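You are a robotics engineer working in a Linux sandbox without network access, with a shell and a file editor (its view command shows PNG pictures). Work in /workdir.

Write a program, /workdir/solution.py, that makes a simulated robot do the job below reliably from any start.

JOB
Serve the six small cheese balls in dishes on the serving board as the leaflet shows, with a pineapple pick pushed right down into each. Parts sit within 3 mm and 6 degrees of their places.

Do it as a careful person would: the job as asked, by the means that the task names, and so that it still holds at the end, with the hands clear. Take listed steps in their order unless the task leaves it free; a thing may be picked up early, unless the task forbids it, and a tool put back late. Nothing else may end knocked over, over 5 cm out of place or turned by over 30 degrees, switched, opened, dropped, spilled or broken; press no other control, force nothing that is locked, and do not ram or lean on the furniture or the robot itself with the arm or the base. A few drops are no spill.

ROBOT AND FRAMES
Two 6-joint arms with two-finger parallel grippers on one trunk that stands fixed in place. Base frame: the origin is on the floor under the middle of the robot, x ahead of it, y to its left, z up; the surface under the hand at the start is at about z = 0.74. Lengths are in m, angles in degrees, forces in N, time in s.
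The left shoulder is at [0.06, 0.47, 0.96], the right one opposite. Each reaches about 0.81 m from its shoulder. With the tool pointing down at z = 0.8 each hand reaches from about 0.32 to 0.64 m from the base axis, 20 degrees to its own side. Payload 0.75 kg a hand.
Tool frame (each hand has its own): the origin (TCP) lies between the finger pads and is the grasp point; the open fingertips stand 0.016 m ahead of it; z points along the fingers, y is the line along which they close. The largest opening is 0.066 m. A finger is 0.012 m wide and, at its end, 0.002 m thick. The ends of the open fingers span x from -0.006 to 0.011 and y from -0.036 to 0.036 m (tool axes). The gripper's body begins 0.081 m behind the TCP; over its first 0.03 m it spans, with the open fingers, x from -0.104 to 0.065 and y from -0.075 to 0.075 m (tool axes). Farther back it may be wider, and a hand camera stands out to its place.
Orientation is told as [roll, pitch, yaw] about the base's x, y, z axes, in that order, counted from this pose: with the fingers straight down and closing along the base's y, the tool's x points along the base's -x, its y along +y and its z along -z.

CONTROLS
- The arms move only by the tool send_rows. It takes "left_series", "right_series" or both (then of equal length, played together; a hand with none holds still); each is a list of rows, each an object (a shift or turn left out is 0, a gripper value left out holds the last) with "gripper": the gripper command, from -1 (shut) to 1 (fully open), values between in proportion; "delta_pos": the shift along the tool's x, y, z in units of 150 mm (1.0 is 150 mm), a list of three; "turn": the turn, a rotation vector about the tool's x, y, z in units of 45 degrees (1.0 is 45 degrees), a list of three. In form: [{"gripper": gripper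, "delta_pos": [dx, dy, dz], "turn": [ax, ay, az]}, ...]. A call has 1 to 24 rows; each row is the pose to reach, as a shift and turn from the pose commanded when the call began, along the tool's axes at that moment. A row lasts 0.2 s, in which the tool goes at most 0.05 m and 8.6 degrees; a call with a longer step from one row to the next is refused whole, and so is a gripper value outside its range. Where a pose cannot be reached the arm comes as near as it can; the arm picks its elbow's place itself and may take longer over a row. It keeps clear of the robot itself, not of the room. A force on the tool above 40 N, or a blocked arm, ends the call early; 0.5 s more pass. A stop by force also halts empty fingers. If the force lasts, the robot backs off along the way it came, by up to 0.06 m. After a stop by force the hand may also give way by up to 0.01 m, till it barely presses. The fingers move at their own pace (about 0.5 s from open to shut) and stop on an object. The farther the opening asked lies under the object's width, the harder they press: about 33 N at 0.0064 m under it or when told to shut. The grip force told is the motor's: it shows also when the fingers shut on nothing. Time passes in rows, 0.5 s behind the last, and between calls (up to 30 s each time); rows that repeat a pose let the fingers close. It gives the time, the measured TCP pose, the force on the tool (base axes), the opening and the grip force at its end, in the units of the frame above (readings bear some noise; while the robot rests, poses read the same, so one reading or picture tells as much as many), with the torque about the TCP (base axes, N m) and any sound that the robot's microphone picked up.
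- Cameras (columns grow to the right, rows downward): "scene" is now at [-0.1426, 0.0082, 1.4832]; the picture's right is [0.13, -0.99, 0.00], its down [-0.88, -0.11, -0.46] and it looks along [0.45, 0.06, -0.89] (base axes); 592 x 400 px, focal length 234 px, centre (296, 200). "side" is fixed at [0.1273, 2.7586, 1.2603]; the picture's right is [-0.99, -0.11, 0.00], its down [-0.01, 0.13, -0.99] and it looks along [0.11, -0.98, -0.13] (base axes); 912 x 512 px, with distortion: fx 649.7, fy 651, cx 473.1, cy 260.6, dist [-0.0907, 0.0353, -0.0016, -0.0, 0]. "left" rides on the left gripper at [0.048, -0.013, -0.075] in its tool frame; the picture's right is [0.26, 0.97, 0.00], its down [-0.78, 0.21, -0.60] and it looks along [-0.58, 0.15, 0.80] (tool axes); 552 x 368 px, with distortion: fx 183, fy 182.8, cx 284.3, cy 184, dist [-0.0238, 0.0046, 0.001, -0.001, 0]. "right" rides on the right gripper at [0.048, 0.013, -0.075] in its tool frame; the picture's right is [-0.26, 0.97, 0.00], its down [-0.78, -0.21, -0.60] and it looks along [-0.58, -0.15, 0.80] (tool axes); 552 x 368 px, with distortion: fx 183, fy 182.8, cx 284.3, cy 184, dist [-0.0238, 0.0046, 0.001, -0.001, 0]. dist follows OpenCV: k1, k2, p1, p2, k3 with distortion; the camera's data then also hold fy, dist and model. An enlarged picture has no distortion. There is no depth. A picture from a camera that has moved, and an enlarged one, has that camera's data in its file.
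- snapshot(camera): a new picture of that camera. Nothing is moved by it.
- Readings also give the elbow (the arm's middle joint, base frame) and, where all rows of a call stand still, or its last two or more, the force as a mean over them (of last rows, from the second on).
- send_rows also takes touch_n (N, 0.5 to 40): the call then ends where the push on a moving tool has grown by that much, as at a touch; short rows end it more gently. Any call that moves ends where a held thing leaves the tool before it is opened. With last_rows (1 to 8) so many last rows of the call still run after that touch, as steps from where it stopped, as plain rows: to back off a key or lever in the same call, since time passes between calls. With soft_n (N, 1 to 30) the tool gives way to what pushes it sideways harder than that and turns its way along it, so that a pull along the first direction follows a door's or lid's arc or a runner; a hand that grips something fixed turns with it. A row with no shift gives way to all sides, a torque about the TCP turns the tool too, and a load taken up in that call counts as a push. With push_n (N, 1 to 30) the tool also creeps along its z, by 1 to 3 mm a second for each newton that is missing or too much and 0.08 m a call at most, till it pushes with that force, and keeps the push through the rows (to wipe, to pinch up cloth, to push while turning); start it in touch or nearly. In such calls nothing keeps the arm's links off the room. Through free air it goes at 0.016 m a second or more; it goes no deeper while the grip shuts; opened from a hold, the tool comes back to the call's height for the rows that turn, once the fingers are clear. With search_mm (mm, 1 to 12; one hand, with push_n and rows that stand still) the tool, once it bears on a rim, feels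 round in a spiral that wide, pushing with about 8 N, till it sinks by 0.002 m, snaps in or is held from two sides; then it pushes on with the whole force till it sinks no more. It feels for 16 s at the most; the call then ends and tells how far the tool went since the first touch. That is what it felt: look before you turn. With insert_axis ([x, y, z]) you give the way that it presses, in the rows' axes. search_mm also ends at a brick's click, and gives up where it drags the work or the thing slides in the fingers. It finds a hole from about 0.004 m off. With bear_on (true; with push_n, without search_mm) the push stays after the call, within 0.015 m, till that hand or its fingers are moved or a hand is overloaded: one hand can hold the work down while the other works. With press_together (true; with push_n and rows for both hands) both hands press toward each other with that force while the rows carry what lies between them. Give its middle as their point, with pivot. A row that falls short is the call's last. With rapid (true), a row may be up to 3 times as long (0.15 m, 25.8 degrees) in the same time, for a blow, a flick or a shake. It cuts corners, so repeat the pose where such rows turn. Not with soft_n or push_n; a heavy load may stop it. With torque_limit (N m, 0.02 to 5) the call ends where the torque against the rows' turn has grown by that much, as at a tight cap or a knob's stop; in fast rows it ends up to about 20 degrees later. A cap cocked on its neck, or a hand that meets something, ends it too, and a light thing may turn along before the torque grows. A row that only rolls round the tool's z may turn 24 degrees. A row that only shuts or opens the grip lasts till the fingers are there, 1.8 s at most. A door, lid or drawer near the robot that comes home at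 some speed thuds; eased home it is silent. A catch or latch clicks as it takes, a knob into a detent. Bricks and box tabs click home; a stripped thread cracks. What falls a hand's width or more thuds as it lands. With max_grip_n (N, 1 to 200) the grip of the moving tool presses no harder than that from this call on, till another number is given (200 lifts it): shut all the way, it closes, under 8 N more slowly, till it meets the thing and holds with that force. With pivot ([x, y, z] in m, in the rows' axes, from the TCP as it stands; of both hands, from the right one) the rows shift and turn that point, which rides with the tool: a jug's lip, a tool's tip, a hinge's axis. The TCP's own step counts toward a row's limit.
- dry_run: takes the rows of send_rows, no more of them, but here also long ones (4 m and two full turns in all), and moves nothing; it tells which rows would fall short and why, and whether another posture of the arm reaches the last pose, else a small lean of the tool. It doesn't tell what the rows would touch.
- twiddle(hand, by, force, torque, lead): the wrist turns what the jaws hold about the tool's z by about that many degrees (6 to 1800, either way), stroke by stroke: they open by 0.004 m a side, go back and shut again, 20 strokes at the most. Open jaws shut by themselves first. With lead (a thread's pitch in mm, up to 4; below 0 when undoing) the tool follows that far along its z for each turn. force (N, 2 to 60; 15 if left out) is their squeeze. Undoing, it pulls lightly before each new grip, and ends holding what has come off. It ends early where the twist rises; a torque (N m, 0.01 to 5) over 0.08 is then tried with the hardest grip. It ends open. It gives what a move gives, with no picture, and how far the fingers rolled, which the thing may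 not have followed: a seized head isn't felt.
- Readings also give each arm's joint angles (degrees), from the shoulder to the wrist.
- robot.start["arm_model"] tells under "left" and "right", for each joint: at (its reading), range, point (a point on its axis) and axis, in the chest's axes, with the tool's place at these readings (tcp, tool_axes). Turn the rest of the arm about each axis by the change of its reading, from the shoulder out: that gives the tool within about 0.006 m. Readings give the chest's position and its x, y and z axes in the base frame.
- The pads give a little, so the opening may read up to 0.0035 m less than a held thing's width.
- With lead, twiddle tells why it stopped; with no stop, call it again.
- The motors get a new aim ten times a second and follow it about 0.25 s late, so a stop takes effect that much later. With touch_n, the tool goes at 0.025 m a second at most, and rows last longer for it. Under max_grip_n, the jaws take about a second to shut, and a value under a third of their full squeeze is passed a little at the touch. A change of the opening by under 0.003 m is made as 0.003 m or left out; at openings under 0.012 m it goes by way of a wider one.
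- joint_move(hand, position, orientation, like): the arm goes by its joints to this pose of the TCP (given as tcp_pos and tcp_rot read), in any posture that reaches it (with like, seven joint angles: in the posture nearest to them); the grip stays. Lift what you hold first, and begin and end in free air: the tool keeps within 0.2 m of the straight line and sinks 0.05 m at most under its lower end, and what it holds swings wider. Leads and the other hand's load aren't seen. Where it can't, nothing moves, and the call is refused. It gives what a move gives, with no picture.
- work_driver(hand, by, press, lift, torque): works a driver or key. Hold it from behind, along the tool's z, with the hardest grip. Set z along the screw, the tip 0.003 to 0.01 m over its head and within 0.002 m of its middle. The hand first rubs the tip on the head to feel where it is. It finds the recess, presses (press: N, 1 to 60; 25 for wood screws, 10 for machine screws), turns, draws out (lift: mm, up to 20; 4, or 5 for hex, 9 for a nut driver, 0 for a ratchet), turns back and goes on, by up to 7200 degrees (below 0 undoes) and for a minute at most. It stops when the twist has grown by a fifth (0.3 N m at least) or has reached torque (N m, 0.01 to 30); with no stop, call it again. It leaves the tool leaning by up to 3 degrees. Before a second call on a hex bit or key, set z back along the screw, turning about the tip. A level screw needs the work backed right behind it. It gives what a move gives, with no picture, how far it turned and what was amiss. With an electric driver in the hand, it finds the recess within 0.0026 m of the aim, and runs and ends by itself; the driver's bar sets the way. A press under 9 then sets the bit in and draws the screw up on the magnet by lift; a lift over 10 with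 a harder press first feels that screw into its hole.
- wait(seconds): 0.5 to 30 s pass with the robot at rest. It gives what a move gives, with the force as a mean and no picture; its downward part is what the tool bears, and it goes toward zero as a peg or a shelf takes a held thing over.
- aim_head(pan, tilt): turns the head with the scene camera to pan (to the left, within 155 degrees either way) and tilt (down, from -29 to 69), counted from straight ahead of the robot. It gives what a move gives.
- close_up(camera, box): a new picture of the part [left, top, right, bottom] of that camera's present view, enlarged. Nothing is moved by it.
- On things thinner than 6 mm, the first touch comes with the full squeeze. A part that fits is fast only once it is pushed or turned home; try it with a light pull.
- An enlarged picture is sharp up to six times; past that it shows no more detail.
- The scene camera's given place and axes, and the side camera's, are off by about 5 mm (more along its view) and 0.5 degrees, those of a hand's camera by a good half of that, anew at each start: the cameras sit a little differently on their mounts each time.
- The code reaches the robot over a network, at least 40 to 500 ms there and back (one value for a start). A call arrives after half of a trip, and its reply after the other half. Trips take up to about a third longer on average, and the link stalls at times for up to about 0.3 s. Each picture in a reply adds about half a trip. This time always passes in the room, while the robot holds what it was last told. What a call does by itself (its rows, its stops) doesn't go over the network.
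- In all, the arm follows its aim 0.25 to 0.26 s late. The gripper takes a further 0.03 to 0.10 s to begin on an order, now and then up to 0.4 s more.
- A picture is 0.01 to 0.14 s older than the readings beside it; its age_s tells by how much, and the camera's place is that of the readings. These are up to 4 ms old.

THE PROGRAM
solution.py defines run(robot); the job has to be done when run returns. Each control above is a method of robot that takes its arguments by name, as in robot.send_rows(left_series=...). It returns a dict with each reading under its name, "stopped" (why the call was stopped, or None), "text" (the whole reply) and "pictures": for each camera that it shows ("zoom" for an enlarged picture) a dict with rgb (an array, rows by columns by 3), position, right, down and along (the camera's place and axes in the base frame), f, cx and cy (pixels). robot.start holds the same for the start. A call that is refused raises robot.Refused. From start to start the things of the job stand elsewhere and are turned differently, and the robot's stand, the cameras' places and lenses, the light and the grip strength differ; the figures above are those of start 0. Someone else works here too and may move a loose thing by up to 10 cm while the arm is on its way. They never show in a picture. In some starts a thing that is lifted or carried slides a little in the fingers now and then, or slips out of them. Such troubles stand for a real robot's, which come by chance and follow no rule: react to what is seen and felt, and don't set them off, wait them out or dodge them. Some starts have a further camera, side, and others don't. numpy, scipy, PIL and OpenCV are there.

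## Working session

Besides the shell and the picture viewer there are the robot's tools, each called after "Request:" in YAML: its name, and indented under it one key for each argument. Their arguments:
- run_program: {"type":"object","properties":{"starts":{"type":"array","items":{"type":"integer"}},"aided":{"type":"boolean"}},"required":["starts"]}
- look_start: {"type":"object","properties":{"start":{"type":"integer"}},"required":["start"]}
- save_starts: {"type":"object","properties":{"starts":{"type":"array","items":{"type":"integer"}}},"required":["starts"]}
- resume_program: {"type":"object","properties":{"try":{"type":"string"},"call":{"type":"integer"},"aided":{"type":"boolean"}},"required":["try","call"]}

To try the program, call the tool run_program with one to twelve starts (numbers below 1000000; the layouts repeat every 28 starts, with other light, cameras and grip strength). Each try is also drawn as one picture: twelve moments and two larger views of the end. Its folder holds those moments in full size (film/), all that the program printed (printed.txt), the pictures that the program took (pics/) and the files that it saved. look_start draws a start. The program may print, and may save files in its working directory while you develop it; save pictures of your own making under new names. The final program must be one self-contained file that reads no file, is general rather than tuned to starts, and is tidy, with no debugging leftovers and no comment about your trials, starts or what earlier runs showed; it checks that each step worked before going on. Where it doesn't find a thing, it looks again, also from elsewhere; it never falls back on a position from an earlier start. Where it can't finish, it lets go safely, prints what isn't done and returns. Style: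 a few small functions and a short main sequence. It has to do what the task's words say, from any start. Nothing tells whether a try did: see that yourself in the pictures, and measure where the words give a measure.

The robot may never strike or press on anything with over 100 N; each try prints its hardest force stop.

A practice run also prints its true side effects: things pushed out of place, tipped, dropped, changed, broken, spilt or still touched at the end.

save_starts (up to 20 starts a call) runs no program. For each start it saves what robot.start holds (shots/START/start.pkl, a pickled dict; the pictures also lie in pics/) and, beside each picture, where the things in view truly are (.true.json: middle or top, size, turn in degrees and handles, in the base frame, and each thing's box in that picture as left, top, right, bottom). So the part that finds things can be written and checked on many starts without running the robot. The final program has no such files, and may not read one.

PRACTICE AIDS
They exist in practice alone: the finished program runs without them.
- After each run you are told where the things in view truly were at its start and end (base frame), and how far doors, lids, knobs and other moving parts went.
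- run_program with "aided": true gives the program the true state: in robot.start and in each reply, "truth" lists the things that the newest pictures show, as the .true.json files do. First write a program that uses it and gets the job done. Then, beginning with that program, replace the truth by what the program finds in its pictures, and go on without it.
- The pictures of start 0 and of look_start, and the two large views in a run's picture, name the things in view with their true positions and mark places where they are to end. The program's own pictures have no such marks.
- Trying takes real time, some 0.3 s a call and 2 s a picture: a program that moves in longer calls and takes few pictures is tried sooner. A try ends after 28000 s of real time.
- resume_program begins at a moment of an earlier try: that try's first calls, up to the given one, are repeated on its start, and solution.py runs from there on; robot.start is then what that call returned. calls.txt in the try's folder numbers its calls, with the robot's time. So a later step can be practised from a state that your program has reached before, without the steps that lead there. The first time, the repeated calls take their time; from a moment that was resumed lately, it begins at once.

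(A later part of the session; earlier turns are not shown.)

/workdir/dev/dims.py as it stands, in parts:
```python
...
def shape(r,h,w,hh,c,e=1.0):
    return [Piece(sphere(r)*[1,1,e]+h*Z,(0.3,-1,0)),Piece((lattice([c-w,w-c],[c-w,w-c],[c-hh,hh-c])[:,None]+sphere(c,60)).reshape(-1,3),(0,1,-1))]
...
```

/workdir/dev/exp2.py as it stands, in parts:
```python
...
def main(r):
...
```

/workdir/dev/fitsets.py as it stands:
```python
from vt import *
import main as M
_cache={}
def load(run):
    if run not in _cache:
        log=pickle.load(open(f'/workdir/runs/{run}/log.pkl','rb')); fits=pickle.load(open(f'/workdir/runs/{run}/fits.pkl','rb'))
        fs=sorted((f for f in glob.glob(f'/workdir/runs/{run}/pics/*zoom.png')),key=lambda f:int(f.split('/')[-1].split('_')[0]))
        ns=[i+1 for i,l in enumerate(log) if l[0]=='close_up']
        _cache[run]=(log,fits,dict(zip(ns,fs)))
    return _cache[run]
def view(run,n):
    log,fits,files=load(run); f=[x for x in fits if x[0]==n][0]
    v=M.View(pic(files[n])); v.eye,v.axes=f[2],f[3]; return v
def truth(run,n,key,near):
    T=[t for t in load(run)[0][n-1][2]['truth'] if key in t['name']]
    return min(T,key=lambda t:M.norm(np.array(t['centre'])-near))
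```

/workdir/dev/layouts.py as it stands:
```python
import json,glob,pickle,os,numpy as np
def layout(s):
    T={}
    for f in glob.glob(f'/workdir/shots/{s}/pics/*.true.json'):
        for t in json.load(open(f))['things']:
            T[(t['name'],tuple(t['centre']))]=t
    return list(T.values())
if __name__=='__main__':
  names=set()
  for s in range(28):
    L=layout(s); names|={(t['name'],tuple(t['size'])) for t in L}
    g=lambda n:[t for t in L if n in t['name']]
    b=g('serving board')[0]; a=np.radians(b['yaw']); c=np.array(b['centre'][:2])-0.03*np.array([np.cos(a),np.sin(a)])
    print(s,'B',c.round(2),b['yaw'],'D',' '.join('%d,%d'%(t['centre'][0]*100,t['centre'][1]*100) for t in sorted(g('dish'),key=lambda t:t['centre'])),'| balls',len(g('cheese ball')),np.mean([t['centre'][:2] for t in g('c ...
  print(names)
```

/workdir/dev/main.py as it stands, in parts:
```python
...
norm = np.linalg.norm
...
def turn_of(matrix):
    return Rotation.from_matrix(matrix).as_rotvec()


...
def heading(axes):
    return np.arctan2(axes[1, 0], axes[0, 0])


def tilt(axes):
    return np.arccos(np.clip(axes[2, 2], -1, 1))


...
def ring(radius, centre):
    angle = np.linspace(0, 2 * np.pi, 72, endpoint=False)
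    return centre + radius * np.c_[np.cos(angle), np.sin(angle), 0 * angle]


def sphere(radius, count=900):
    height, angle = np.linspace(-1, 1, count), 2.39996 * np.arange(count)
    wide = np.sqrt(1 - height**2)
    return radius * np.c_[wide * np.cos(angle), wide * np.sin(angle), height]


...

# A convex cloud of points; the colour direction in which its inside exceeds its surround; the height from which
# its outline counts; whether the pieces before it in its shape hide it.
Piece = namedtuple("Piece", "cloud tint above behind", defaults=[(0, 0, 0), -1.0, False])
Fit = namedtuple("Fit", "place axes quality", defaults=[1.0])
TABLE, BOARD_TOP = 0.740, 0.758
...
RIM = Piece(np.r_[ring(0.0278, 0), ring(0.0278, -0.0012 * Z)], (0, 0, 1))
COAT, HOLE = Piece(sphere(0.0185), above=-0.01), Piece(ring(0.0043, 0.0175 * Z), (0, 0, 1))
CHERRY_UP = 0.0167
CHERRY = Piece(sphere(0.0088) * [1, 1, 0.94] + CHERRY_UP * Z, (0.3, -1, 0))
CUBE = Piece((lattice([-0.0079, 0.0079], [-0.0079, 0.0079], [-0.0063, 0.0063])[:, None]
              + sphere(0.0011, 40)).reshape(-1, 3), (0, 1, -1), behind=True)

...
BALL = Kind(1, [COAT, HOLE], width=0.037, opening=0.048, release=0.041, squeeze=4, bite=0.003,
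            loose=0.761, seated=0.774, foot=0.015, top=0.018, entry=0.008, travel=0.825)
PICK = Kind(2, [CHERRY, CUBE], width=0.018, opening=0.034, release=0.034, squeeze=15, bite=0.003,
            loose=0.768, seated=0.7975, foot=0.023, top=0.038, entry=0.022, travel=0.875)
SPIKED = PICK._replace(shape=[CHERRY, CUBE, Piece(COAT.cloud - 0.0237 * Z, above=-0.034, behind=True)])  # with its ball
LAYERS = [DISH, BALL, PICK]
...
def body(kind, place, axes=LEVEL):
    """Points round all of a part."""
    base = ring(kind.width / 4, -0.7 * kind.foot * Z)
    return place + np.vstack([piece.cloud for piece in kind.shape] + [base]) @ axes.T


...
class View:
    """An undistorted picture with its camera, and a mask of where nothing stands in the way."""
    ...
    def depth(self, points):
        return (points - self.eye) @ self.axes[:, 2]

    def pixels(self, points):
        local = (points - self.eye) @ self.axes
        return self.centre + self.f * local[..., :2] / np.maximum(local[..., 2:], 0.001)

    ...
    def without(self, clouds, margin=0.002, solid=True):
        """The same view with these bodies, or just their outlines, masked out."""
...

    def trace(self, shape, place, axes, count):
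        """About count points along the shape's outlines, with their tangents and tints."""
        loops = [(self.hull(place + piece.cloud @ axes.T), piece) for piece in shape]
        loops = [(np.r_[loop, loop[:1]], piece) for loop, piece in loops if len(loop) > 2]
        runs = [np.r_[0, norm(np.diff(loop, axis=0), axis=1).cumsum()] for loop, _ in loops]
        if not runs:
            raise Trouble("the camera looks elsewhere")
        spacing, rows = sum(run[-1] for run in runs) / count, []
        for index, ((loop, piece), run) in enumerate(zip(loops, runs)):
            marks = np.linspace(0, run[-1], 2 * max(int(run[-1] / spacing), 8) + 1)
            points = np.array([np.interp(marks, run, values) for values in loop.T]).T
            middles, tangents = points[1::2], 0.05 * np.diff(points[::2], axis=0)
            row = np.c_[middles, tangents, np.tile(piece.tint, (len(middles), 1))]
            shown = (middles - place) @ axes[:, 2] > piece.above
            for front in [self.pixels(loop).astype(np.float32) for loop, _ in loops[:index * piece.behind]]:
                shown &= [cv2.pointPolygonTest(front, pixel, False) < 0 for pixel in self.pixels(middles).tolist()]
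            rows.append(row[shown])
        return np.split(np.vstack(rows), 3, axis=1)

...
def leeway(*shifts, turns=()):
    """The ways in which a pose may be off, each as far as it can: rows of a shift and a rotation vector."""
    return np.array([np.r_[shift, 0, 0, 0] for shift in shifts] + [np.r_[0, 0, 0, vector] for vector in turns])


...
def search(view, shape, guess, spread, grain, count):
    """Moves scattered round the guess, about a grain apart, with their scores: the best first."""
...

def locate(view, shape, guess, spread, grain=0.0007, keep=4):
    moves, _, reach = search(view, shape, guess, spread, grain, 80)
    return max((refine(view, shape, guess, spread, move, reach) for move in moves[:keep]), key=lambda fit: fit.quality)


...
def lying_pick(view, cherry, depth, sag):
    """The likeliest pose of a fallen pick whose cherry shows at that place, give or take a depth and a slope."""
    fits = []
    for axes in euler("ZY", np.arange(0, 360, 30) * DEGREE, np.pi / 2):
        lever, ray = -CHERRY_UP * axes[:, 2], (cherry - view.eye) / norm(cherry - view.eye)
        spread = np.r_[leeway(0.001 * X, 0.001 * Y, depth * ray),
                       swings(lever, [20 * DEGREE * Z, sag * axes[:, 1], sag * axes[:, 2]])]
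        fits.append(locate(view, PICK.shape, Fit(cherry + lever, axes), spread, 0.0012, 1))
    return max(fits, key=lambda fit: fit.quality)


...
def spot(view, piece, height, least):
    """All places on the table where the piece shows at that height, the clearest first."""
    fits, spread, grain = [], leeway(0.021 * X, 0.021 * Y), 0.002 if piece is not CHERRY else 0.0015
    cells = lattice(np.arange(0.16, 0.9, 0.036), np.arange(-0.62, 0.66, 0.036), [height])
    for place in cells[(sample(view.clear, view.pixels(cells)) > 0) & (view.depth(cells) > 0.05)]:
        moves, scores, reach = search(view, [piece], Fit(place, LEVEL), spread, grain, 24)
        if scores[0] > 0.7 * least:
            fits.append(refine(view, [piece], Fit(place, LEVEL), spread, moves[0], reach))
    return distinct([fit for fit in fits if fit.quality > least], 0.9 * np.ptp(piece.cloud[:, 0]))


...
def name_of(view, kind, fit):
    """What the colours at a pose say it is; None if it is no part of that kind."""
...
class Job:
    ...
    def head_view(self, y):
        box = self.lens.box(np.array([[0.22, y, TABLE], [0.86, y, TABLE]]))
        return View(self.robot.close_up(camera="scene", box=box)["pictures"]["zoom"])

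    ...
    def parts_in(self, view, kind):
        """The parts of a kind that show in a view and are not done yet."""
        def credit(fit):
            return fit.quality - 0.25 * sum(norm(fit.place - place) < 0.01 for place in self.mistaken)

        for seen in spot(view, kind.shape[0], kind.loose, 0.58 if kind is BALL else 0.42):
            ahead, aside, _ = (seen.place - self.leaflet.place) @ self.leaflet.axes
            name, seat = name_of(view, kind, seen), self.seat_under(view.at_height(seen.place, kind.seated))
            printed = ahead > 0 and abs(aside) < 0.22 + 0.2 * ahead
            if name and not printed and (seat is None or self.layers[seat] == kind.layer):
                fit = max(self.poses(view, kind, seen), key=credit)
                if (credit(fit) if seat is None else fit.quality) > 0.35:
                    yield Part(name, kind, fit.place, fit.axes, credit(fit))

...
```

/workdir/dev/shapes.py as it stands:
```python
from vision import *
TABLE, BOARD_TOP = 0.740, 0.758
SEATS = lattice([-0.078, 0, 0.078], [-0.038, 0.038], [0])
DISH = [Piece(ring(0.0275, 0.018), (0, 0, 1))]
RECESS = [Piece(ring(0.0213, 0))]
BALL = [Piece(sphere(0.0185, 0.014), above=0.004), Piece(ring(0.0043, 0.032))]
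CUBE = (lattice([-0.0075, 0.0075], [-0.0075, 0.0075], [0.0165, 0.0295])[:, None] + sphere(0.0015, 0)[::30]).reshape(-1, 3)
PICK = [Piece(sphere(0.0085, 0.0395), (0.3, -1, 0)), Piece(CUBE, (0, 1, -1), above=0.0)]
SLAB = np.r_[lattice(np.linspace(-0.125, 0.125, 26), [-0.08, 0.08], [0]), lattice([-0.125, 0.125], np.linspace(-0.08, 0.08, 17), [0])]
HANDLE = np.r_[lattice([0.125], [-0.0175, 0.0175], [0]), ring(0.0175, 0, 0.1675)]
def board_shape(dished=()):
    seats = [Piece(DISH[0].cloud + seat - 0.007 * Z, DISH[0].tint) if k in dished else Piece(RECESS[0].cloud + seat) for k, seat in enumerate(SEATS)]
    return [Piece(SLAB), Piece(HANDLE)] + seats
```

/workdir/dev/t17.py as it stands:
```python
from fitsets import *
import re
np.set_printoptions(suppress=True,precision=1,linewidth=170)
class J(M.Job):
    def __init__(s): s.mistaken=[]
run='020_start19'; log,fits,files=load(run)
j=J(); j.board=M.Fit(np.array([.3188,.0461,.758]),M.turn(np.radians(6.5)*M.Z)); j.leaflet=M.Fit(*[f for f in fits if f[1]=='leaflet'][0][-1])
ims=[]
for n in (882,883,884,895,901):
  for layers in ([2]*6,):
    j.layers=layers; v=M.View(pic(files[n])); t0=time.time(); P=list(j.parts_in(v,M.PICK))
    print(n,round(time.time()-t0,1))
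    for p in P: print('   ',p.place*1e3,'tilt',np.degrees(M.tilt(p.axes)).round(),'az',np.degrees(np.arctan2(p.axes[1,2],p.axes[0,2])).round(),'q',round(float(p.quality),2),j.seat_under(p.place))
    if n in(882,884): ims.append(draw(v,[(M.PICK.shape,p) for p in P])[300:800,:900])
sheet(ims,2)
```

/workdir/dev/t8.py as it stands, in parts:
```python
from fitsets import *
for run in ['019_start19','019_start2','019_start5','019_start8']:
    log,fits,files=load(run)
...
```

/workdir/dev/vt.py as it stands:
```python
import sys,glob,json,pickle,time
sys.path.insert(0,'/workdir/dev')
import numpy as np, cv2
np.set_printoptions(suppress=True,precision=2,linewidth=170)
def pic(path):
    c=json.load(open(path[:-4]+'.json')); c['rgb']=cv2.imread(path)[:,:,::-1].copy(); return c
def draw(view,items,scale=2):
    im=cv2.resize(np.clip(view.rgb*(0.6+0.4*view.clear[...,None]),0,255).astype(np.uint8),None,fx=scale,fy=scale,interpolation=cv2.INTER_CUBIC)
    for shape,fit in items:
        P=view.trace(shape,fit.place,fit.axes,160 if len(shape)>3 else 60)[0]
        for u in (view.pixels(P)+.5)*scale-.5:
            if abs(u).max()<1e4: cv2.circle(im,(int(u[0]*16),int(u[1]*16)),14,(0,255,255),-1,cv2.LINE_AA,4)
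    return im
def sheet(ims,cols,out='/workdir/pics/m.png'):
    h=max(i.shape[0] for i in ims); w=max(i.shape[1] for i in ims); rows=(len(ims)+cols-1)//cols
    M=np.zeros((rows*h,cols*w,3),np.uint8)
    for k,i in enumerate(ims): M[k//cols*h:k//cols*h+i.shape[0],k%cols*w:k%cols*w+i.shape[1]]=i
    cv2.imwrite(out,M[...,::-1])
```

View /workdir/pics/m.png

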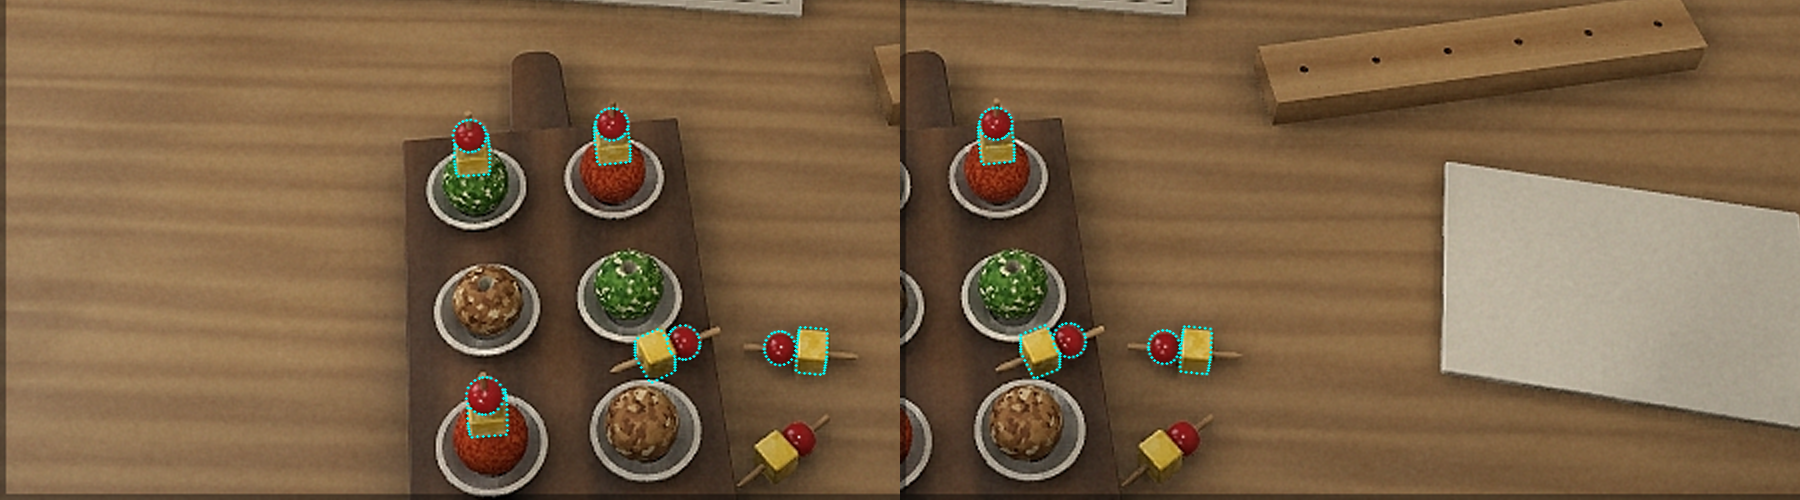

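```bash
cd /workdir/dev; cat > t13.py <<'E'
from fitsets import *
ims=[]
for run,n in [('019_start8',306),('019_start8',631),('020_start19',640),('020_start19',698)]:
    f=[f for f in load(run)[1] if f[0]==n and f[1]=='coat+'][-1]; v=view(run,n); p=f[-1][0]; c=v.pixels(p); r=0.034*v.f/v.depth(p)
    v.rgb=draw(v,[(M.BALL.shape,M.Fit(*f[-1]))],1)
    im=cv2.getRectSubPix(v.rgb,(int(2*r),int(2*r)),tuple(map(float,c))); im=cv2.resize(im,(400,400)).astype(np.uint8)
    cv2.putText(im,'%s %d q%.2f'%(run[9:],n,f[-1][2]),(4,14),0,0.5,(0,0,255),1); ims.append(im)
log,fits,files=load('020_start19'); n=[f[0] for f in fits if f[1]=='leaflet'][0]
ims.append(cv2.imread(files[n])[:,100:500,::-1])
sheet(ims,5)
v=M.View(pic(files[882]))
for f in M.spot(v,M.CHERRY,0.768,0.3): print(f.place*1e3,round(float(f.quality),2),M.name_of(v,M.PICK,f))
E
python3 t13.py
```

```text
[255.05  78.54 768.  ] 0.83 pick
[423.84  18.4  768.  ] 0.81 pick
[415.52  97.35 768.  ] 0.8 pick
[282.53 -68.05 768.  ] 0.71 pick
[720.54 244.22 768.  ] 0.63 pick
[803.33 277.82 768.  ] 0.58 None
[716.95 325.99 768.  ] 0.53 None
[701.69 133.2  768.  ] 0.49 None
[801.68 -31.38 768.  ] 0.48 None
[ 763.96 -134.14  768.  ] 0.47 None
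[285.28 -19.32 768.  ] 0.46 pick
[776.14 368.14 768.  ] 0.43 None
[584.94 320.98 768.  ] 0.43 None
[409.4   70.83 768.  ] 0.42 None
[625.3   76.23 768.  ] 0.41 None
[792.35 135.01 768.  ] 0.41 None
[ 601.24 -330.61  768.  ] 0.39 None
[ 429.15 -144.94  768.  ] 0.37 None
[697.71 152.93 768.  ] 0.37 None
[588.11 395.98 768.  ] 0.35 None
[ 487.51 -292.66  768.  ] 0.35 None
[625.86 332.01 768.  ] 0.34 None
[ 447.13 -296.99  768.  ] 0.34 None
[612.16 245.1  768.  ] 0.34 None
[758.9  109.76 768.  ] 0.34 None
[576.79  -5.19 768.  ] 0.33 None
[402.88 124.31 768.  ] 0.33 None
[231.32 -73.38 768.  ] 0.33 pick
[440.62 355.19 768.  ] 0.32 None
[476.02 197.14 768.  ] 0.32 None
[530.8  286.75 768.  ] 0.32 None
[ 217.69 -168.07  768.  ] 0.31 None
[ 545.02 -161.54  768.  ] 0.31 None
[684.88 -91.92 768.  ] 0.31 None
[ 664.52 -121.38  768.  ] 0.3 None
```

View /workdir/pics/m.png

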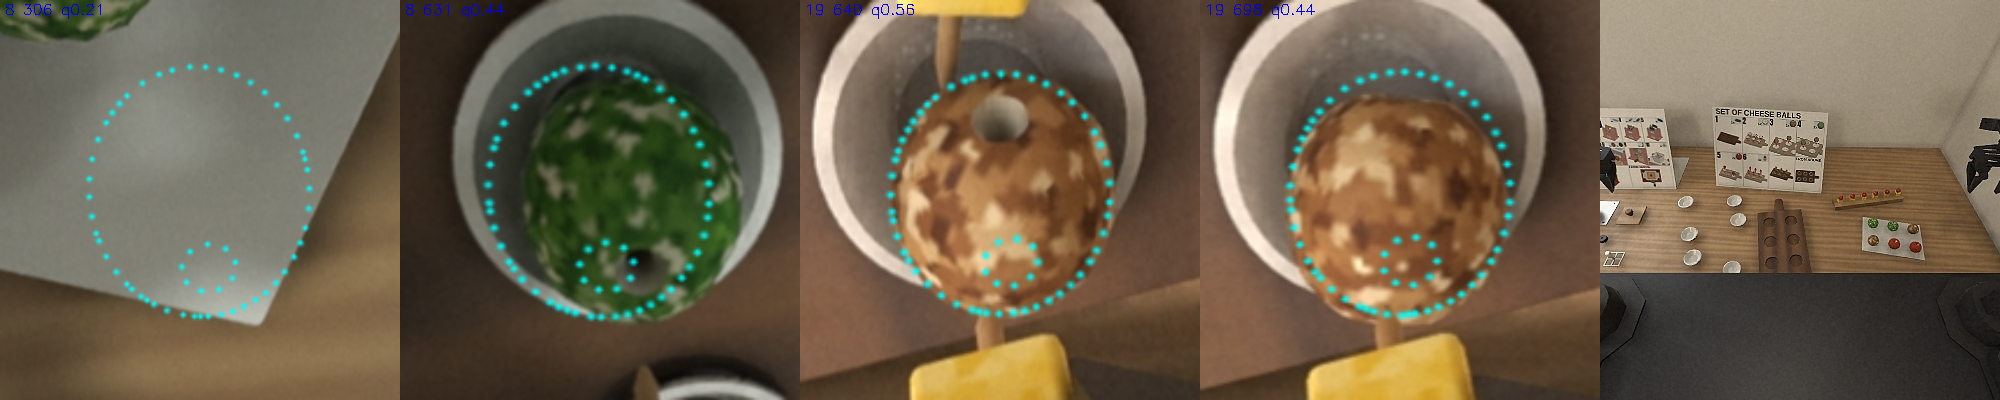

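```bash
cd /workdir/dev; cat > t18.py <<'E'
from fitsets import *
import re,os
np.set_printoptions(suppress=True,precision=2,linewidth=170)
runs=sorted(r for r in os.listdir('/workdir/runs') if r[:3] in('019','020') and r!='019_start19')
cases=[]
for run in runs:
    log,fits,files=load(run); by={}
    checks={int(m[1]) for m in re.finditer(r'\[(\d+) \S+ \S+\] check misfit (\S+)',open(f'/workdir/runs/{run}/out.txt').read())}
    for f in fits: by.setdefault(f[0],{})[f[1]]=f
    for n,F in by.items():
        if 'coat+' not in F or 'rim' not in F: continue
        if 'cherry+' in F and F['cherry+'][-1][0][2]>0.825: mode='aim'
        elif n in checks and 'cherry+' not in F: mode='check'
        else: continue
        dish=M.Fit(*F['rim'][-1]); t=truth(run,n,'ball',dish.place); td=truth(run,n,'dish',dish.place)
        if t['tilt']>5 or td['tilt']>3 or t['centre'][2]>0.78: continue
        v=view(run,n)
        if mode=='aim': c=F['cherry+'][-1]; v=v.without([M.body(M.PICK,c[0],c[1])])
        v=v.without([M.ring(0.0243,dish.place)],0.0008,False)
        cases.append((run,n,mode,t['name'][:3],v,dish,np.array(t['centre'])-td['centre']))
def trial(label,fn):
    R=[]
    for run,n,mode,name,v,dish,d in cases:
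        f=fn(v,M.Fit(dish.place+0.005*M.Z,M.LEVEL)); v.slopes.clear()
        fw=-v.axes[:2,1]/M.norm(v.axes[:2,1]); B=np.array([fw,[-fw[1],fw[0]]])
        R.append((*B@(f.place-dish.place-d)[:2]*1e3,f.quality))
        if M.norm(R[-1][:2])>2.2: print('   ',run,n,mode,name,np.array(R[-1]))
    R=np.array(R); print(label,len(R),R.mean(0),R.std(0),' q',[(nm,np.sort(R[[c[3]==nm for c in cases],2])[[0,1,20]]) for nm in('pec','chi','pap')])
SP=M.leeway(0.006*M.X,0.006*M.Y,0.0005*M.Z)
if __name__=='__main__':
    trial('base',lambda v,g:M.locate(v,M.BALL.shape,g,SP))
    trial('keep10',lambda v,g:M.locate(v,M.BALL.shape,g,SP,0.0007,10))
    trial('tint',lambda v,g:M.locate(v,[M.COAT._replace(tint=(0.5,0.5,-1)),M.HOLE],g,SP))
    old=M.View.contrast
    def contrast(self,pixels,normals,tints,blur):
        if blur not in self.slopes:
            soft=np.log(cv2.GaussianBlur(self.rgb,(0,0),blur)+15); soft=soft-0.75*soft.mean(2,keepdims=True)
            self.slopes[blur]=[cv2.Sobel(soft,cv2.CV_32F,*o)*blur/8 for o in((1,0),(0,1))]
        return old(self,pixels,normals,tints,blur)
    M.View.contrast=contrast
    trial('chroma',lambda v,g:M.locate(v,M.BALL.shape,g,SP))
E
time python3 t18.py
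```

```text
base 143 [-0.15  0.03  0.7 ] [0.45 0.43 0.11]  q [('pec', array([0.55, 0.57, 0.67])), ('chi', array([0.46, 0.47, 0.58])), ('pap', array([0.79, 0.81, 0.85]))]
keep10 143 [-0.16  0.03  0.7 ] [0.46 0.43 0.11]  q [('pec', array([0.55, 0.57, 0.67])), ('chi', array([0.46, 0.47, 0.59])), ('pap', array([0.79, 0.81, 0.85]))]
tint 143 [-0.13  0.05  0.67] [0.46 0.43 0.13]  q [('pec', array([0.37, 0.37, 0.65])), ('chi', array([0.38, 0.39, 0.55])), ('pap', array([0.69, 0.79, 0.85]))]
chroma 143 [-0.24  0.01  0.76] [0.44 0.42 0.1 ]  q [('pec', array([0.66, 0.67, 0.73])), ('chi', array([0.59, 0.6 , 0.67])), ('pap', array([0.86, 0.86, 0.91]))]
real	0m33.976s
user	0m32.634s
sys	0m1.536s
```

```bash
cd /workdir/dev; cat > t19.py <<'E'
from t18 import *
import copy
def unshaded(self,p):
    view=copy.copy(self); view.slopes={}
    view.rgb=(120/120**(1-p))*(self.rgb+15)/(self.rgb.mean(2,keepdims=True)+15)**p
    return view
if __name__=='__main__':
 for p in (0,0.6,0.8,1):
    G=[]
    def fn(v,g):
        v=unshaded(v,p) if p else v
        moves,scores,reach=M.search(v,M.BALL.shape,g,M.leeway(0.006*M.X,0.006*M.Y,0.0005*M.Z),0.0007,80)
        f=M.locate(v,M.BALL.shape,g,SP); far=M.norm(g.place+moves[:,:3]-f.place,axis=1)>0.003
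        G.append(scores[~far].max()-scores[far].max()); return f
    trial(p,fn); print('   margin',np.sort(G)[[0,1,2,5,20,70]])
E
time python3 t19.py
```

```text
0 143 [-0.15  0.03  0.7 ] [0.45 0.43 0.11]  q [('pec', array([0.55, 0.57, 0.67])), ('chi', array([0.46, 0.47, 0.58])), ('pap', array([0.79, 0.81, 0.85]))]
   margin [0.04 0.05 0.05 0.07 0.12 0.22]
0.6 143 [-0.18  0.03  0.74] [0.44 0.41 0.1 ]  q [('pec', array([0.62, 0.65, 0.7 ])), ('chi', array([0.57, 0.59, 0.65])), ('pap', array([0.85, 0.85, 0.9 ]))]
   margin [0.15 0.17 0.17 0.2  0.25 0.34]
0.8 143 [-0.23  0.02  0.76] [0.43 0.41 0.1 ]  q [('pec', array([0.63, 0.65, 0.71])), ('chi', array([0.6 , 0.62, 0.67])), ('pap', array([0.88, 0.88, 0.91]))]
   margin [0.23 0.24 0.26 0.26 0.33 0.41]
1 143 [-0.24  0.01  0.75] [0.42 0.42 0.11]  q [('pec', array([0.55, 0.6 , 0.69])), ('chi', array([0.58, 0.6 , 0.68])), ('pap', array([0.84, 0.86, 0.91]))]
   margin [0.23 0.25 0.27 0.3  0.36 0.44]
real	0m35.047s
user	0m33.769s
sys	0m1.464s
```

```bash
cd /workdir/dev; cat > t20.py <<'E'
from fitsets import *
import re,os,copy
np.set_printoptions(suppress=True,precision=2,linewidth=190)
def unshaded(self,p):
    if not p: return self
    view=copy.copy(self); view.slopes={}
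    view.rgb=(120**p)*(self.rgb+15)/(self.rgb.mean(2,keepdims=True)+15)**p
    return view
if __name__=='__main__':
  import t9
  for p in (0,0.5,0.8):
    R=[]
    for run,n,v,g,s,A in t9.cases:
        u=unshaded(v,p); f=M.locate(u,M.PICK.shape,g,s[:3]); h=M.locate(u,M.PICK.shape,f,M.leeway(*s[:3,:3]*.7,turns=[15*M.DEGREE*A[:,1],5*M.DEGREE*np.cross(A[:,1],M.Z)]),0.001); v.slopes.clear()
        R.append((np.degrees(M.turn_of(h.axes@g.axes.T))@A[:,1],f.quality,h.quality-f.quality,*(A.T@(f.place-g.place)*1e3)))
    R=np.array(R); print('held',p,len(R),R.mean(0),R.std(0),'max tilt',np.sort(np.abs(R[:,0]))[-3:],'minq',R[:,1].min().round(2),'gain',np.sort(R[:,2])[-3:])
  del t9.cases
  runs=sorted(r for r in os.listdir('/workdir/runs') if r[:3] in('019','020') and r!='019_start19')
  S={}
  for run in runs:
    log,fits,files=load(run); by={}
    checks={int(m[1]) for m in re.finditer(r'\[(\d+) \S+ \S+\] check misfit (\S+)',open(f'/workdir/runs/{run}/out.txt').read())}
    for f in fits: by.setdefault(f[0],{})[f[1]]=f
    for n,F in by.items():
        if n in checks and 'cherry+' in F:
            v=view(run,n); dish=M.Fit(*F['rim'][-1]); v=v.without([M.ring(0.0243,dish.place)],0.0008,False)
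            td,tl=truth(run,n,'dish',dish.place),truth(run,n,'ball',dish.place); fw=-v.axes[:2,1]/M.norm(v.axes[:2,1]); B=np.array([fw,[-fw[1],fw[0]]])
            for p in (0,0.5,0.8):
                f=M.locate(unshaded(v,p),M.SPIKED.shape,M.Fit(dish.place+0.0285*M.Z,F['cherry+'][5]),M.leeway(*np.diag([.006,.006,.0005]),turns=M.DEGREE*np.diag([5,5,15])))
                tp=truth(run,n,'pine',f.place); near=M.norm(tp['centre']-f.place)<0.02
                S.setdefault(('spiked',p),[]).append((*B@((f.place-dish.place)[:2]-(np.array(tl['centre'])-td['centre'])[:2])*1e3,f.quality,np.degrees(M.tilt(f.axes)),(np.degrees(M.heading(f.axes))-tp['yaw']+45)%90-45 if near else np.nan))
        if 'cherry' in F and F['cherry+'][-1][2]>0.35:
            v=view(run,n); g=F['cherry+']; f0=M.Fit(*g[-1]); tp=truth(run,n,'pine',f0.place); near=M.norm(tp['centre']-f0.place)<0.022
            for p in (0,0.5,0.8):
                f=M.locate(unshaded(v,p),M.PICK.shape,M.Fit(g[4],g[5]),g[6])
                S.setdefault(('holder',p),[]).append((*(f.place-f0.place)[:2]*1e3,f.quality,np.degrees(M.tilt(f.axes)),(np.degrees(M.heading(f.axes))-tp['yaw']+45)%90-45 if near else np.nan,f.place[2]*1e3))
  for k,a in S.items(): a=np.array(a); print(k,len(a),np.nanmean(a,0),np.nanstd(a,0),'minq',a[:,2].min().round(2),'max',np.nanmax(np.abs(a),0))
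E
time python3 t20.py; cat t1.py | head -40
```

```text
held 0 68 [-0.7  0.6  0.  -0.9 -0.1  0.3] [3.  0.  0.  0.7 0.3 0.7] max tilt [11.6 11.7 11.8] minq 0.47 gain [0.  0.  0.1]
held 0.5 68 [-0.3  0.6  0.  -0.9 -0.1  0.4] [1.5 0.  0.  0.7 0.3 0.7] max tilt [2.7 2.9 3.6] minq 0.51 gain [0. 0. 0.]
held 0.8 68 [ 0.7  0.6  0.  -0.9 -0.1  0.4] [1.2 0.  0.  0.7 0.3 0.7] max tilt [2.7 3.  3.6] minq 0.48 gain [0. 0. 0.]
('holder', 0) 48 [  0.    0.    0.9   0.4   0.4 769.3] [0.  0.  0.  0.2 0.7 0.9] minq 0.78 max [  0.    0.    0.9   0.9   1.4 771.3]
('holder', 0.5) 48 [ -0.   -0.    0.8   0.5   0.4 769.3] [0.1 0.  0.  0.2 0.7 1. ] minq 0.78 max [  0.2   0.3   0.9   0.9   1.4 771.4]
('holder', 0.8) 48 [ -0.    0.    0.8   0.5   0.2 769.3] [0.1 0.1 0.  0.3 0.8 1. ] minq 0.74 max [  0.3   0.2   0.8   1.    1.4 771.5]
('spiked', 0) 63 [-0.8 -0.1  0.8  1.1  0.2] [0.4 0.6 0.1 0.5 1.8] minq 0.64 max [1.7 1.5 0.9 2.5 4.2]
('spiked', 0.5) 63 [-0.9 -0.1  0.8  1.2 -0.2] [0.4 0.6 0.1 0.5 1.9] minq 0.57 max [1.7 1.6 0.9 2.5 3.7]
('spiked', 0.8) 63 [-0.9 -0.1  0.7  1.4  0.2] [0.4 0.6 0.1 0.4 1.7] minq 0.57 max [2.  1.8 0.9 2.2 4.4]
from runs import *
from shapes import *
from layouts import layout
def spot(view, shape, z, cell=0.04, least=0.35):
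    found=[]
    for place in lattice(np.arange(0.2, 0.85, cell), np.arange(-0.6, 0.6, cell), [z]):
        if view.sample(view.clear, view.pixels(place[None]))[0]:
            spread=leeway(0.55*cell,0.55*cell)[:2]
            rough=search(view,shape,place,LEVEL,spread,300,1.5,24)
            if rough.quality>least*0.7:
                found.append(refine(view,shape,rough,rough.place,LEVEL,leeway(.01,.01)[:2],3,50))
    kept=[]
    for f in sorted(found,key=lambda f:-f.quality):
        if f.quality>least and all(np.linalg.norm(f.place-k.place)>0.015 for k in kept): kept.append(f)
    return kept
if __name__=='__main__':
  ims=[]
  for s in (35,48,69,89,110,37):
    z=sorted(glob.glob(f'runs/013_start{s}/pics/*zoom.png')); L=layout(s%28)
    for f,shape,h,name in ((z[1],DISH,TABLE,'dish'),(z[2],RECESS,BOARD_TOP,'xx'),(z[3],BALL,.746,'ball'),(z[6],PICK,.745,'pineapple')):
        v=View(pic(f)); t=time.time(); F=spot(v,shape,h); T=[np.array(t['centre'][:2]) for t in L if name in t['name']]
        print(s,name,'%.1fs'%(time.time()-t),' '.join('%.2f(%s)'%(k.quality,'%d'%(1000*min(np.linalg.norm(k.place[:2]-t) for t in T)) if T else '') for k in F[:14]))
        ims.append(draw(v,[(shape,k) for k in F],0.75))
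  sheet(ims,4)
real	1m33.848s
user	1m31.297s
sys	0m5.071s
```

```bash
cd /workdir; python3 - <<'E'
p='dev/main.py'; s=open(p).read()
def rep(a,b,n=1):
    global s
    assert s.count(a)==n,(s.count(a),a)
    s=s.replace(a,b)
rep('seated=0.7975','seated=0.7985'); rep('COAT.cloud - 0.0237 * Z','COAT.cloud - 0.0242 * Z')
rep('''# A convex cloud of points; the colour direction in which its inside exceeds its surround; the height from which
# its outline counts; whether the pieces before it in its shape hide it.
Piece = namedtuple("Piece", "cloud tint above behind", defaults=[(0, 0, 0), -1.0, False])''',
'''# A convex cloud of points; the colour direction in which its inside exceeds its surround; the height from which
# its outline counts; whether the pieces before it in its shape hide it; whether it stands out by its hue.
Piece = namedtuple("Piece", "cloud tint above behind vivid", defaults=[(0, 0, 0), -1.0, False, False])''')
rep('Piece(sphere(0.0185), above=-0.01)','Piece(sphere(0.0185), above=-0.01, vivid=True)')
rep('CHERRY_UP * Z, (0.3, -1, 0))','CHERRY_UP * Z, (0.3, -1, 0), vivid=True)')
rep('''    def trace(self''','''    def suited_to(self, piece):
        """For a vivid piece, the same view with much of light and shade taken out."""
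        view = copy.copy(self)
        if piece.vivid:
            view.rgb = (self.rgb + 15) * (120 / (self.rgb.mean(2, keepdims=True) + 15))**0.6
            view.slopes = self.slopes.setdefault("unshaded", {})
        return view

    def trace(self''')
rep('''keep=4):
''','''keep=4):
    view = view.suited_to(shape[0])
''')
rep('''    fits, spread, grain = [], leeway(0.021 * X, 0.021 * Y), 0.002 if piece is not CHERRY else 0.0015
''','''    view, fits = view.suited_to(piece), []
    spread, grain = leeway(0.021 * X, 0.021 * Y), 0.0015 if piece is CHERRY else 0.002
''')
open(p,'w').write(s)
E
cat > dev/t21.py <<'E'
from fitsets import *
import re,os,sys
np.set_printoptions(suppress=True,precision=2,linewidth=190)
runs=sorted(r for r in os.listdir('/workdir/runs') if r[:3] in('019','020') and r!='019_start19')
for run in runs:
    log,fits,files=load(run); txt=open(f'/workdir/runs/{run}/out.txt').read()
    for key,kind,tk in (('pecan|papri|chive',M.BALL,'ball'),('pick',M.PICK,'pine')):
        m=re.search(r'\[(\d+) \S+ \S+\] survey (%s)'%key,txt)
        if not m: continue
        n=int(m[1]); out=[]
        for vivid in (False,True):
            F=[]
            for k in (n-1,n):
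                v=M.View(pic(files[k]))
                F+=[(f,M.name_of(v,kind,f)) for f in M.spot(v,kind.shape[0]._replace(vivid=vivid),kind.loose,0.3 if kind is M.PICK else 0.45) if f.place[0]<0.62]
            G=[]
            for f,nm in sorted(F,key=lambda a:-a[0].quality):
                if nm and all(M.norm(f.place-g.place)>0.02 for g,_ in G): G.append((f,nm))
            out.append(' '.join('%d%s'%(f.quality*100,nm[:2] if kind is M.BALL else '') for f,nm in G[:9]))
        print(run,tk,' | '.join(out))
v=M.View(pic(load('020_start19')[2][882]))
for f in M.spot(v,M.CHERRY,0.768,0.3):
    if M.name_of(v,M.PICK,f): print(f.place*1e3,round(float(f.quality),2))
E
cd dev; time python3 t21.py
```

```text
019_start2 ball 98pa 98pa 96pe 85ch 80pe 77ch 66pe 47pe | 98pa 98pa 95pe 89ch 85ch 82pe 46pe
019_start2 pine 93 90 90 89 87 81 | 92 91 91 91 90 87 30
019_start5 ball 98pa 97pe 96ch 95ch 93pa 83pe 55pe 51pe 49pe | 98pa 96pa 95pe 95ch 94ch 85pe
019_start5 pine 92 92 90 90 89 88 40 40 | 92 92 92 91 91 90 39 36
019_start8 ball 96pa 95pa 95pe 78pe 76ch 74ch 55pe 50pe | 97pa 97pa 94pe 85ch 85ch 80pe
019_start8 pine 88 87 | 91 89
020_start13 ball 98pa 97pa 96pe 78pe 77ch 76ch 61pe 58pe 54pe | 98pa 97pa 94pe 85ch 84ch 77pe 52pe 49pe
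020_start13 pine 31 | 30
020_start19 ball 98pa 98pa 96pe 84ch 84ch 79pe 55pe 45pe | 98pa 97pa 94pe 90ch 89ch 78pe 51pe
020_start19 pine 88 88 87 87 86 83 40 36 | 91 91 90 90 89 89 39 36
020_start20 ball 98pa 97pa 95pe 82pe 81ch 81ch 68pe 56pe 53pe | 98pa 97pa 94pe 87ch 87ch 81pe 51pe 51pe 46pe
020_start20 pine 92 91 89 89 88 88 34 | 93 93 92 92 90 90 33
020_start26 ball 98pa 96ch 96ch 96pe 93pa 78pe 71pe 51pe 46pe | 98pa 95pa 95ch 95pe 95ch 80pe 53pe
020_start26 pine 92 85 83 81 81 79 38 31 31 | 93 89 89 88 88 86 36 33 32
020_start7 ball 96pa 94pe 90pa 81pe 81ch 80ch 56pe 56pe 55pe | 97pa 93pe 90pa 86ch 86ch 81pe 55pe 53pe
020_start9 ball 96pa 94pe 94ch 94ch 92pa 79pe 57pe 46pe 45pe | 97pa 94pa 94pe 92ch 92ch 79pe
020_start9 pine 92 89 89 86 86 83 32 | 92 91 91 91 91 90 34
[255.31  78.59 768.  ] 0.89
[424.42  18.48 768.  ] 0.87
[415.96  97.38 768.  ] 0.86
[282.62 -67.99 768.  ] 0.85
[720.5  244.02 768.  ] 0.68
[284.98 -18.56 768.  ] 0.47
[231.39 -73.31 768.  ] 0.43
real	1m21.717s
user	1m21.393s
sys	0m0.318s
```

```bash
cd /workdir; python3 - <<'E'
p='dev/main.py'; s=open(p).read()
def rep(a,b,n=1):
    global s
    assert s.count(a)==n,(s.count(a),a)
    s=s.replace(a,b)
rep('''# its outline counts; whether the pieces before it in its shape hide it; whether it stands out by its hue.
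Piece = namedtuple("Piece", "cloud tint above behind vivid", defaults=[(0, 0, 0), -1.0, False, False])''',
'''# its outline counts; whether it is food, which stands out by its hue and hides the food behind it.
Piece = namedtuple("Piece", "cloud tint above food", defaults=[(0, 0, 0), -1.0, False])''')
rep('vivid=True','food=True',2); rep('behind=True','food=True',2)
rep('"""For a vivid piece, the same view','"""For food, the same view'); rep('if piece.vivid:','if piece.food:')
rep('''        for index, ((loop, piece), run) in enumerate(zip(loops, runs)):
''','''        ranges = [norm(place + axes @ piece.cloud.mean(0) - self.eye) for _, piece in loops]
        for (loop, piece), run, far in zip(loops, runs, ranges):
''')
rep('''            for front in [self.pixels(loop).astype(np.float32) for loop, _ in loops[:index * piece.behind]]:
                shown &= [cv2.pointPolygonTest(front, pixel, False) < 0 for pixel in self.pixels(middles).tolist()]
''','''            for (other, cover), near in zip(loops, ranges):
                if piece.food and cover.food and near < far:
                    front = self.pixels(other).astype(np.float32)
                    shown &= [cv2.pointPolygonTest(front, pixel, False) < 0 for pixel in self.pixels(middles).tolist()]
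''')
rep('0.58 if kind is BALL else 0.42):','(0.42, 0.58, 0.33)[kind.layer]):')
rep('np.array([[0.22, y, TABLE], [0.86, y, TABLE]])','np.array([[0.19, y, TABLE], [0.84, y, TABLE]])')
open(p,'w').write(s)
E
cd dev; sed -i 's/\[300:800,:900\]/[400:800,:900]/' t17.py; python3 t17.py; python3 t15.py | tail -4
```

```text
882 3.1
    [239.2  75.3 798.5] tilt 0.0 az 0.0 q 0.7 1
    [401.2  17.7 798.5] tilt 0.0 az 0.0 q 0.69 4
    [393.2  93.3 798.5] tilt 0.0 az 0.0 q 0.38 5
    [301.5 -88.2 749. ] tilt 90.0 az 85.0 q 0.76 None
    [287.9  -4.3 767. ] tilt 90.0 az -64.0 q 0.42 None
    [238.9 -64.1 749. ] tilt 90.0 az -51.0 q 0.45 None
883 3.2
    [239.3  75.3 798.5] tilt 0.0 az 0.0 q 0.71 1
    [401.   17.7 798.5] tilt 0.0 az 0.0 q 0.67 4
    [393.3  93.4 798.5] tilt 0.0 az 0.0 q 0.47 5
    [289.5  -6.9 767. ] tilt 90.0 az -51.0 q 0.43 None
884 2.5
    [401.   17.8 798.5] tilt 0.0 az 0.0 q 0.7 4
    [301.3 -88.2 749. ] tilt 90.0 az 84.0 q 0.77 None
    [287.4  -4.9 767. ] tilt 90.0 az -60.0 q 0.49 None
    [238.9 -64.  749. ] tilt 90.0 az -51.0 q 0.42 None
895 7.1
    [238.5  70.  798.5] tilt 0.0 az 0.0 q 0.6 1
    [294.4 -99.8 749. ] tilt 90.0 az 87.0 q 0.57 None
    [400.2   6.2 798.5] tilt 0.0 az 0.0 q 0.6 4
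    [233.5 -76.5 749. ] tilt 90.0 az -48.0 q 0.59 None
    [285.2 -12.2 767. ] tilt 90.0 az -66.0 q 0.51 None
    [389.7  16.3 768. ] tilt 0.0 az 0.0 q 0.36 4
901 6.7
    [251.6  87.6 768. ] tilt 0.0 az 0.0 q 0.56 None
    [430.1  26.1 768. ] tilt 0.0 az 0.0 q 0.66 None
    [306.4  -6.4 767. ] tilt 90.0 az -65.0 q 0.58 None
    [258.1 -66.7 749. ] tilt 90.0 az -54.0 q 0.72 None
    [318.8 -90.1 749. ] tilt 90.0 az 81.0 q 0.77 None
dish 2 78 q [0.9  0.91 0.92] z 10.82 0.47
dish 3 63 q [0.85 0.88 0.94] z 10.86 0.47
ball 78 [-0.34  0.02  0.74] [0.62 0.48 0.11] 0.5131239295005798
spiked 63 [-0.39 -0.08  0.75  0.61  0.03] [0.38 0.51 0.09 0.28 1.58] 0.5615106821060181 1.4285610008128071 77.94622850418091
```

```bash
cd /workdir; sed -i 's/sphere(0.0011, 40)).reshape(-1, 3), (0, 1, -1)/sphere(0.0011, 40)).reshape(-1, 3), (0.3, 1, -1)/; s/spread = np.r_\[leeway(0.001 \* X, 0.001 \* Y, depth \* ray),/spread = np.r_[leeway(0.003 * X, 0.003 * Y, depth * ray),/' dev/main.py; cd dev; sed -i 's/for n in (882,883,884,895,901)/for n in (882,883,884,895)/' t17.py; python3 t17.py; python3 t15.py | tail -2
```

```text
882 3.0
    [239.2  75.3 798.5] tilt 0.0 az 0.0 q 0.82 1
    [401.2  17.7 798.5] tilt 0.0 az 0.0 q 0.74 4
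    [393.2  93.3 798.5] tilt 0.0 az 0.0 q 0.72 5
    [301.1 -88.2 749. ] tilt 90.0 az 86.0 q 0.77 None
    [288.7  -5.6 767. ] tilt 90.0 az -64.0 q 0.65 None
    [239.6 -65.1 749. ] tilt 90.0 az -51.0 q 0.65 None
883 3.2
    [239.3  75.4 798.5] tilt 0.0 az 0.0 q 0.81 1
    [401.   17.7 798.5] tilt 0.0 az 0.0 q 0.76 4
    [393.3  93.3 798.5] tilt 0.0 az 0.0 q 0.73 5
    [290.  -6. 767.] tilt 90.0 az -56.0 q 0.5 None
884 2.5
    [401.   17.7 798.5] tilt 0.0 az 0.0 q 0.78 4
    [300.9 -88.1 749. ] tilt 90.0 az 84.0 q 0.78 None
    [288.7  -5.7 767. ] tilt 90.0 az -63.0 q 0.66 None
    [239.5 -65.  749. ] tilt 90.0 az -51.0 q 0.62 None
895 7.5
    [238.5  70.  798.5] tilt 0.0 az 0.0 q 0.61 1
    [394.4  81.9 798.5] tilt 0.0 az 0.0 q 0.58 5
    [293.5 -99.2 749. ] tilt 90.0 az 79.0 q 0.61 None
    [400.2   6.2 798.5] tilt 0.0 az 0.0 q 0.61 4
    [234.4 -74.3 749. ] tilt 90.0 az -54.0 q 0.7 None
    [285.9 -13.2 767. ] tilt 90.0 az -67.0 q 0.62 None
ball 78 [-0.34  0.02  0.74] [0.62 0.48 0.11] 0.5131239295005798
spiked 63 [-0.36 -0.07  0.79  0.6   0.19] [0.38 0.51 0.05 0.26 1.25] 0.6979123950004578 1.42251992094494 78.6644959449768
```

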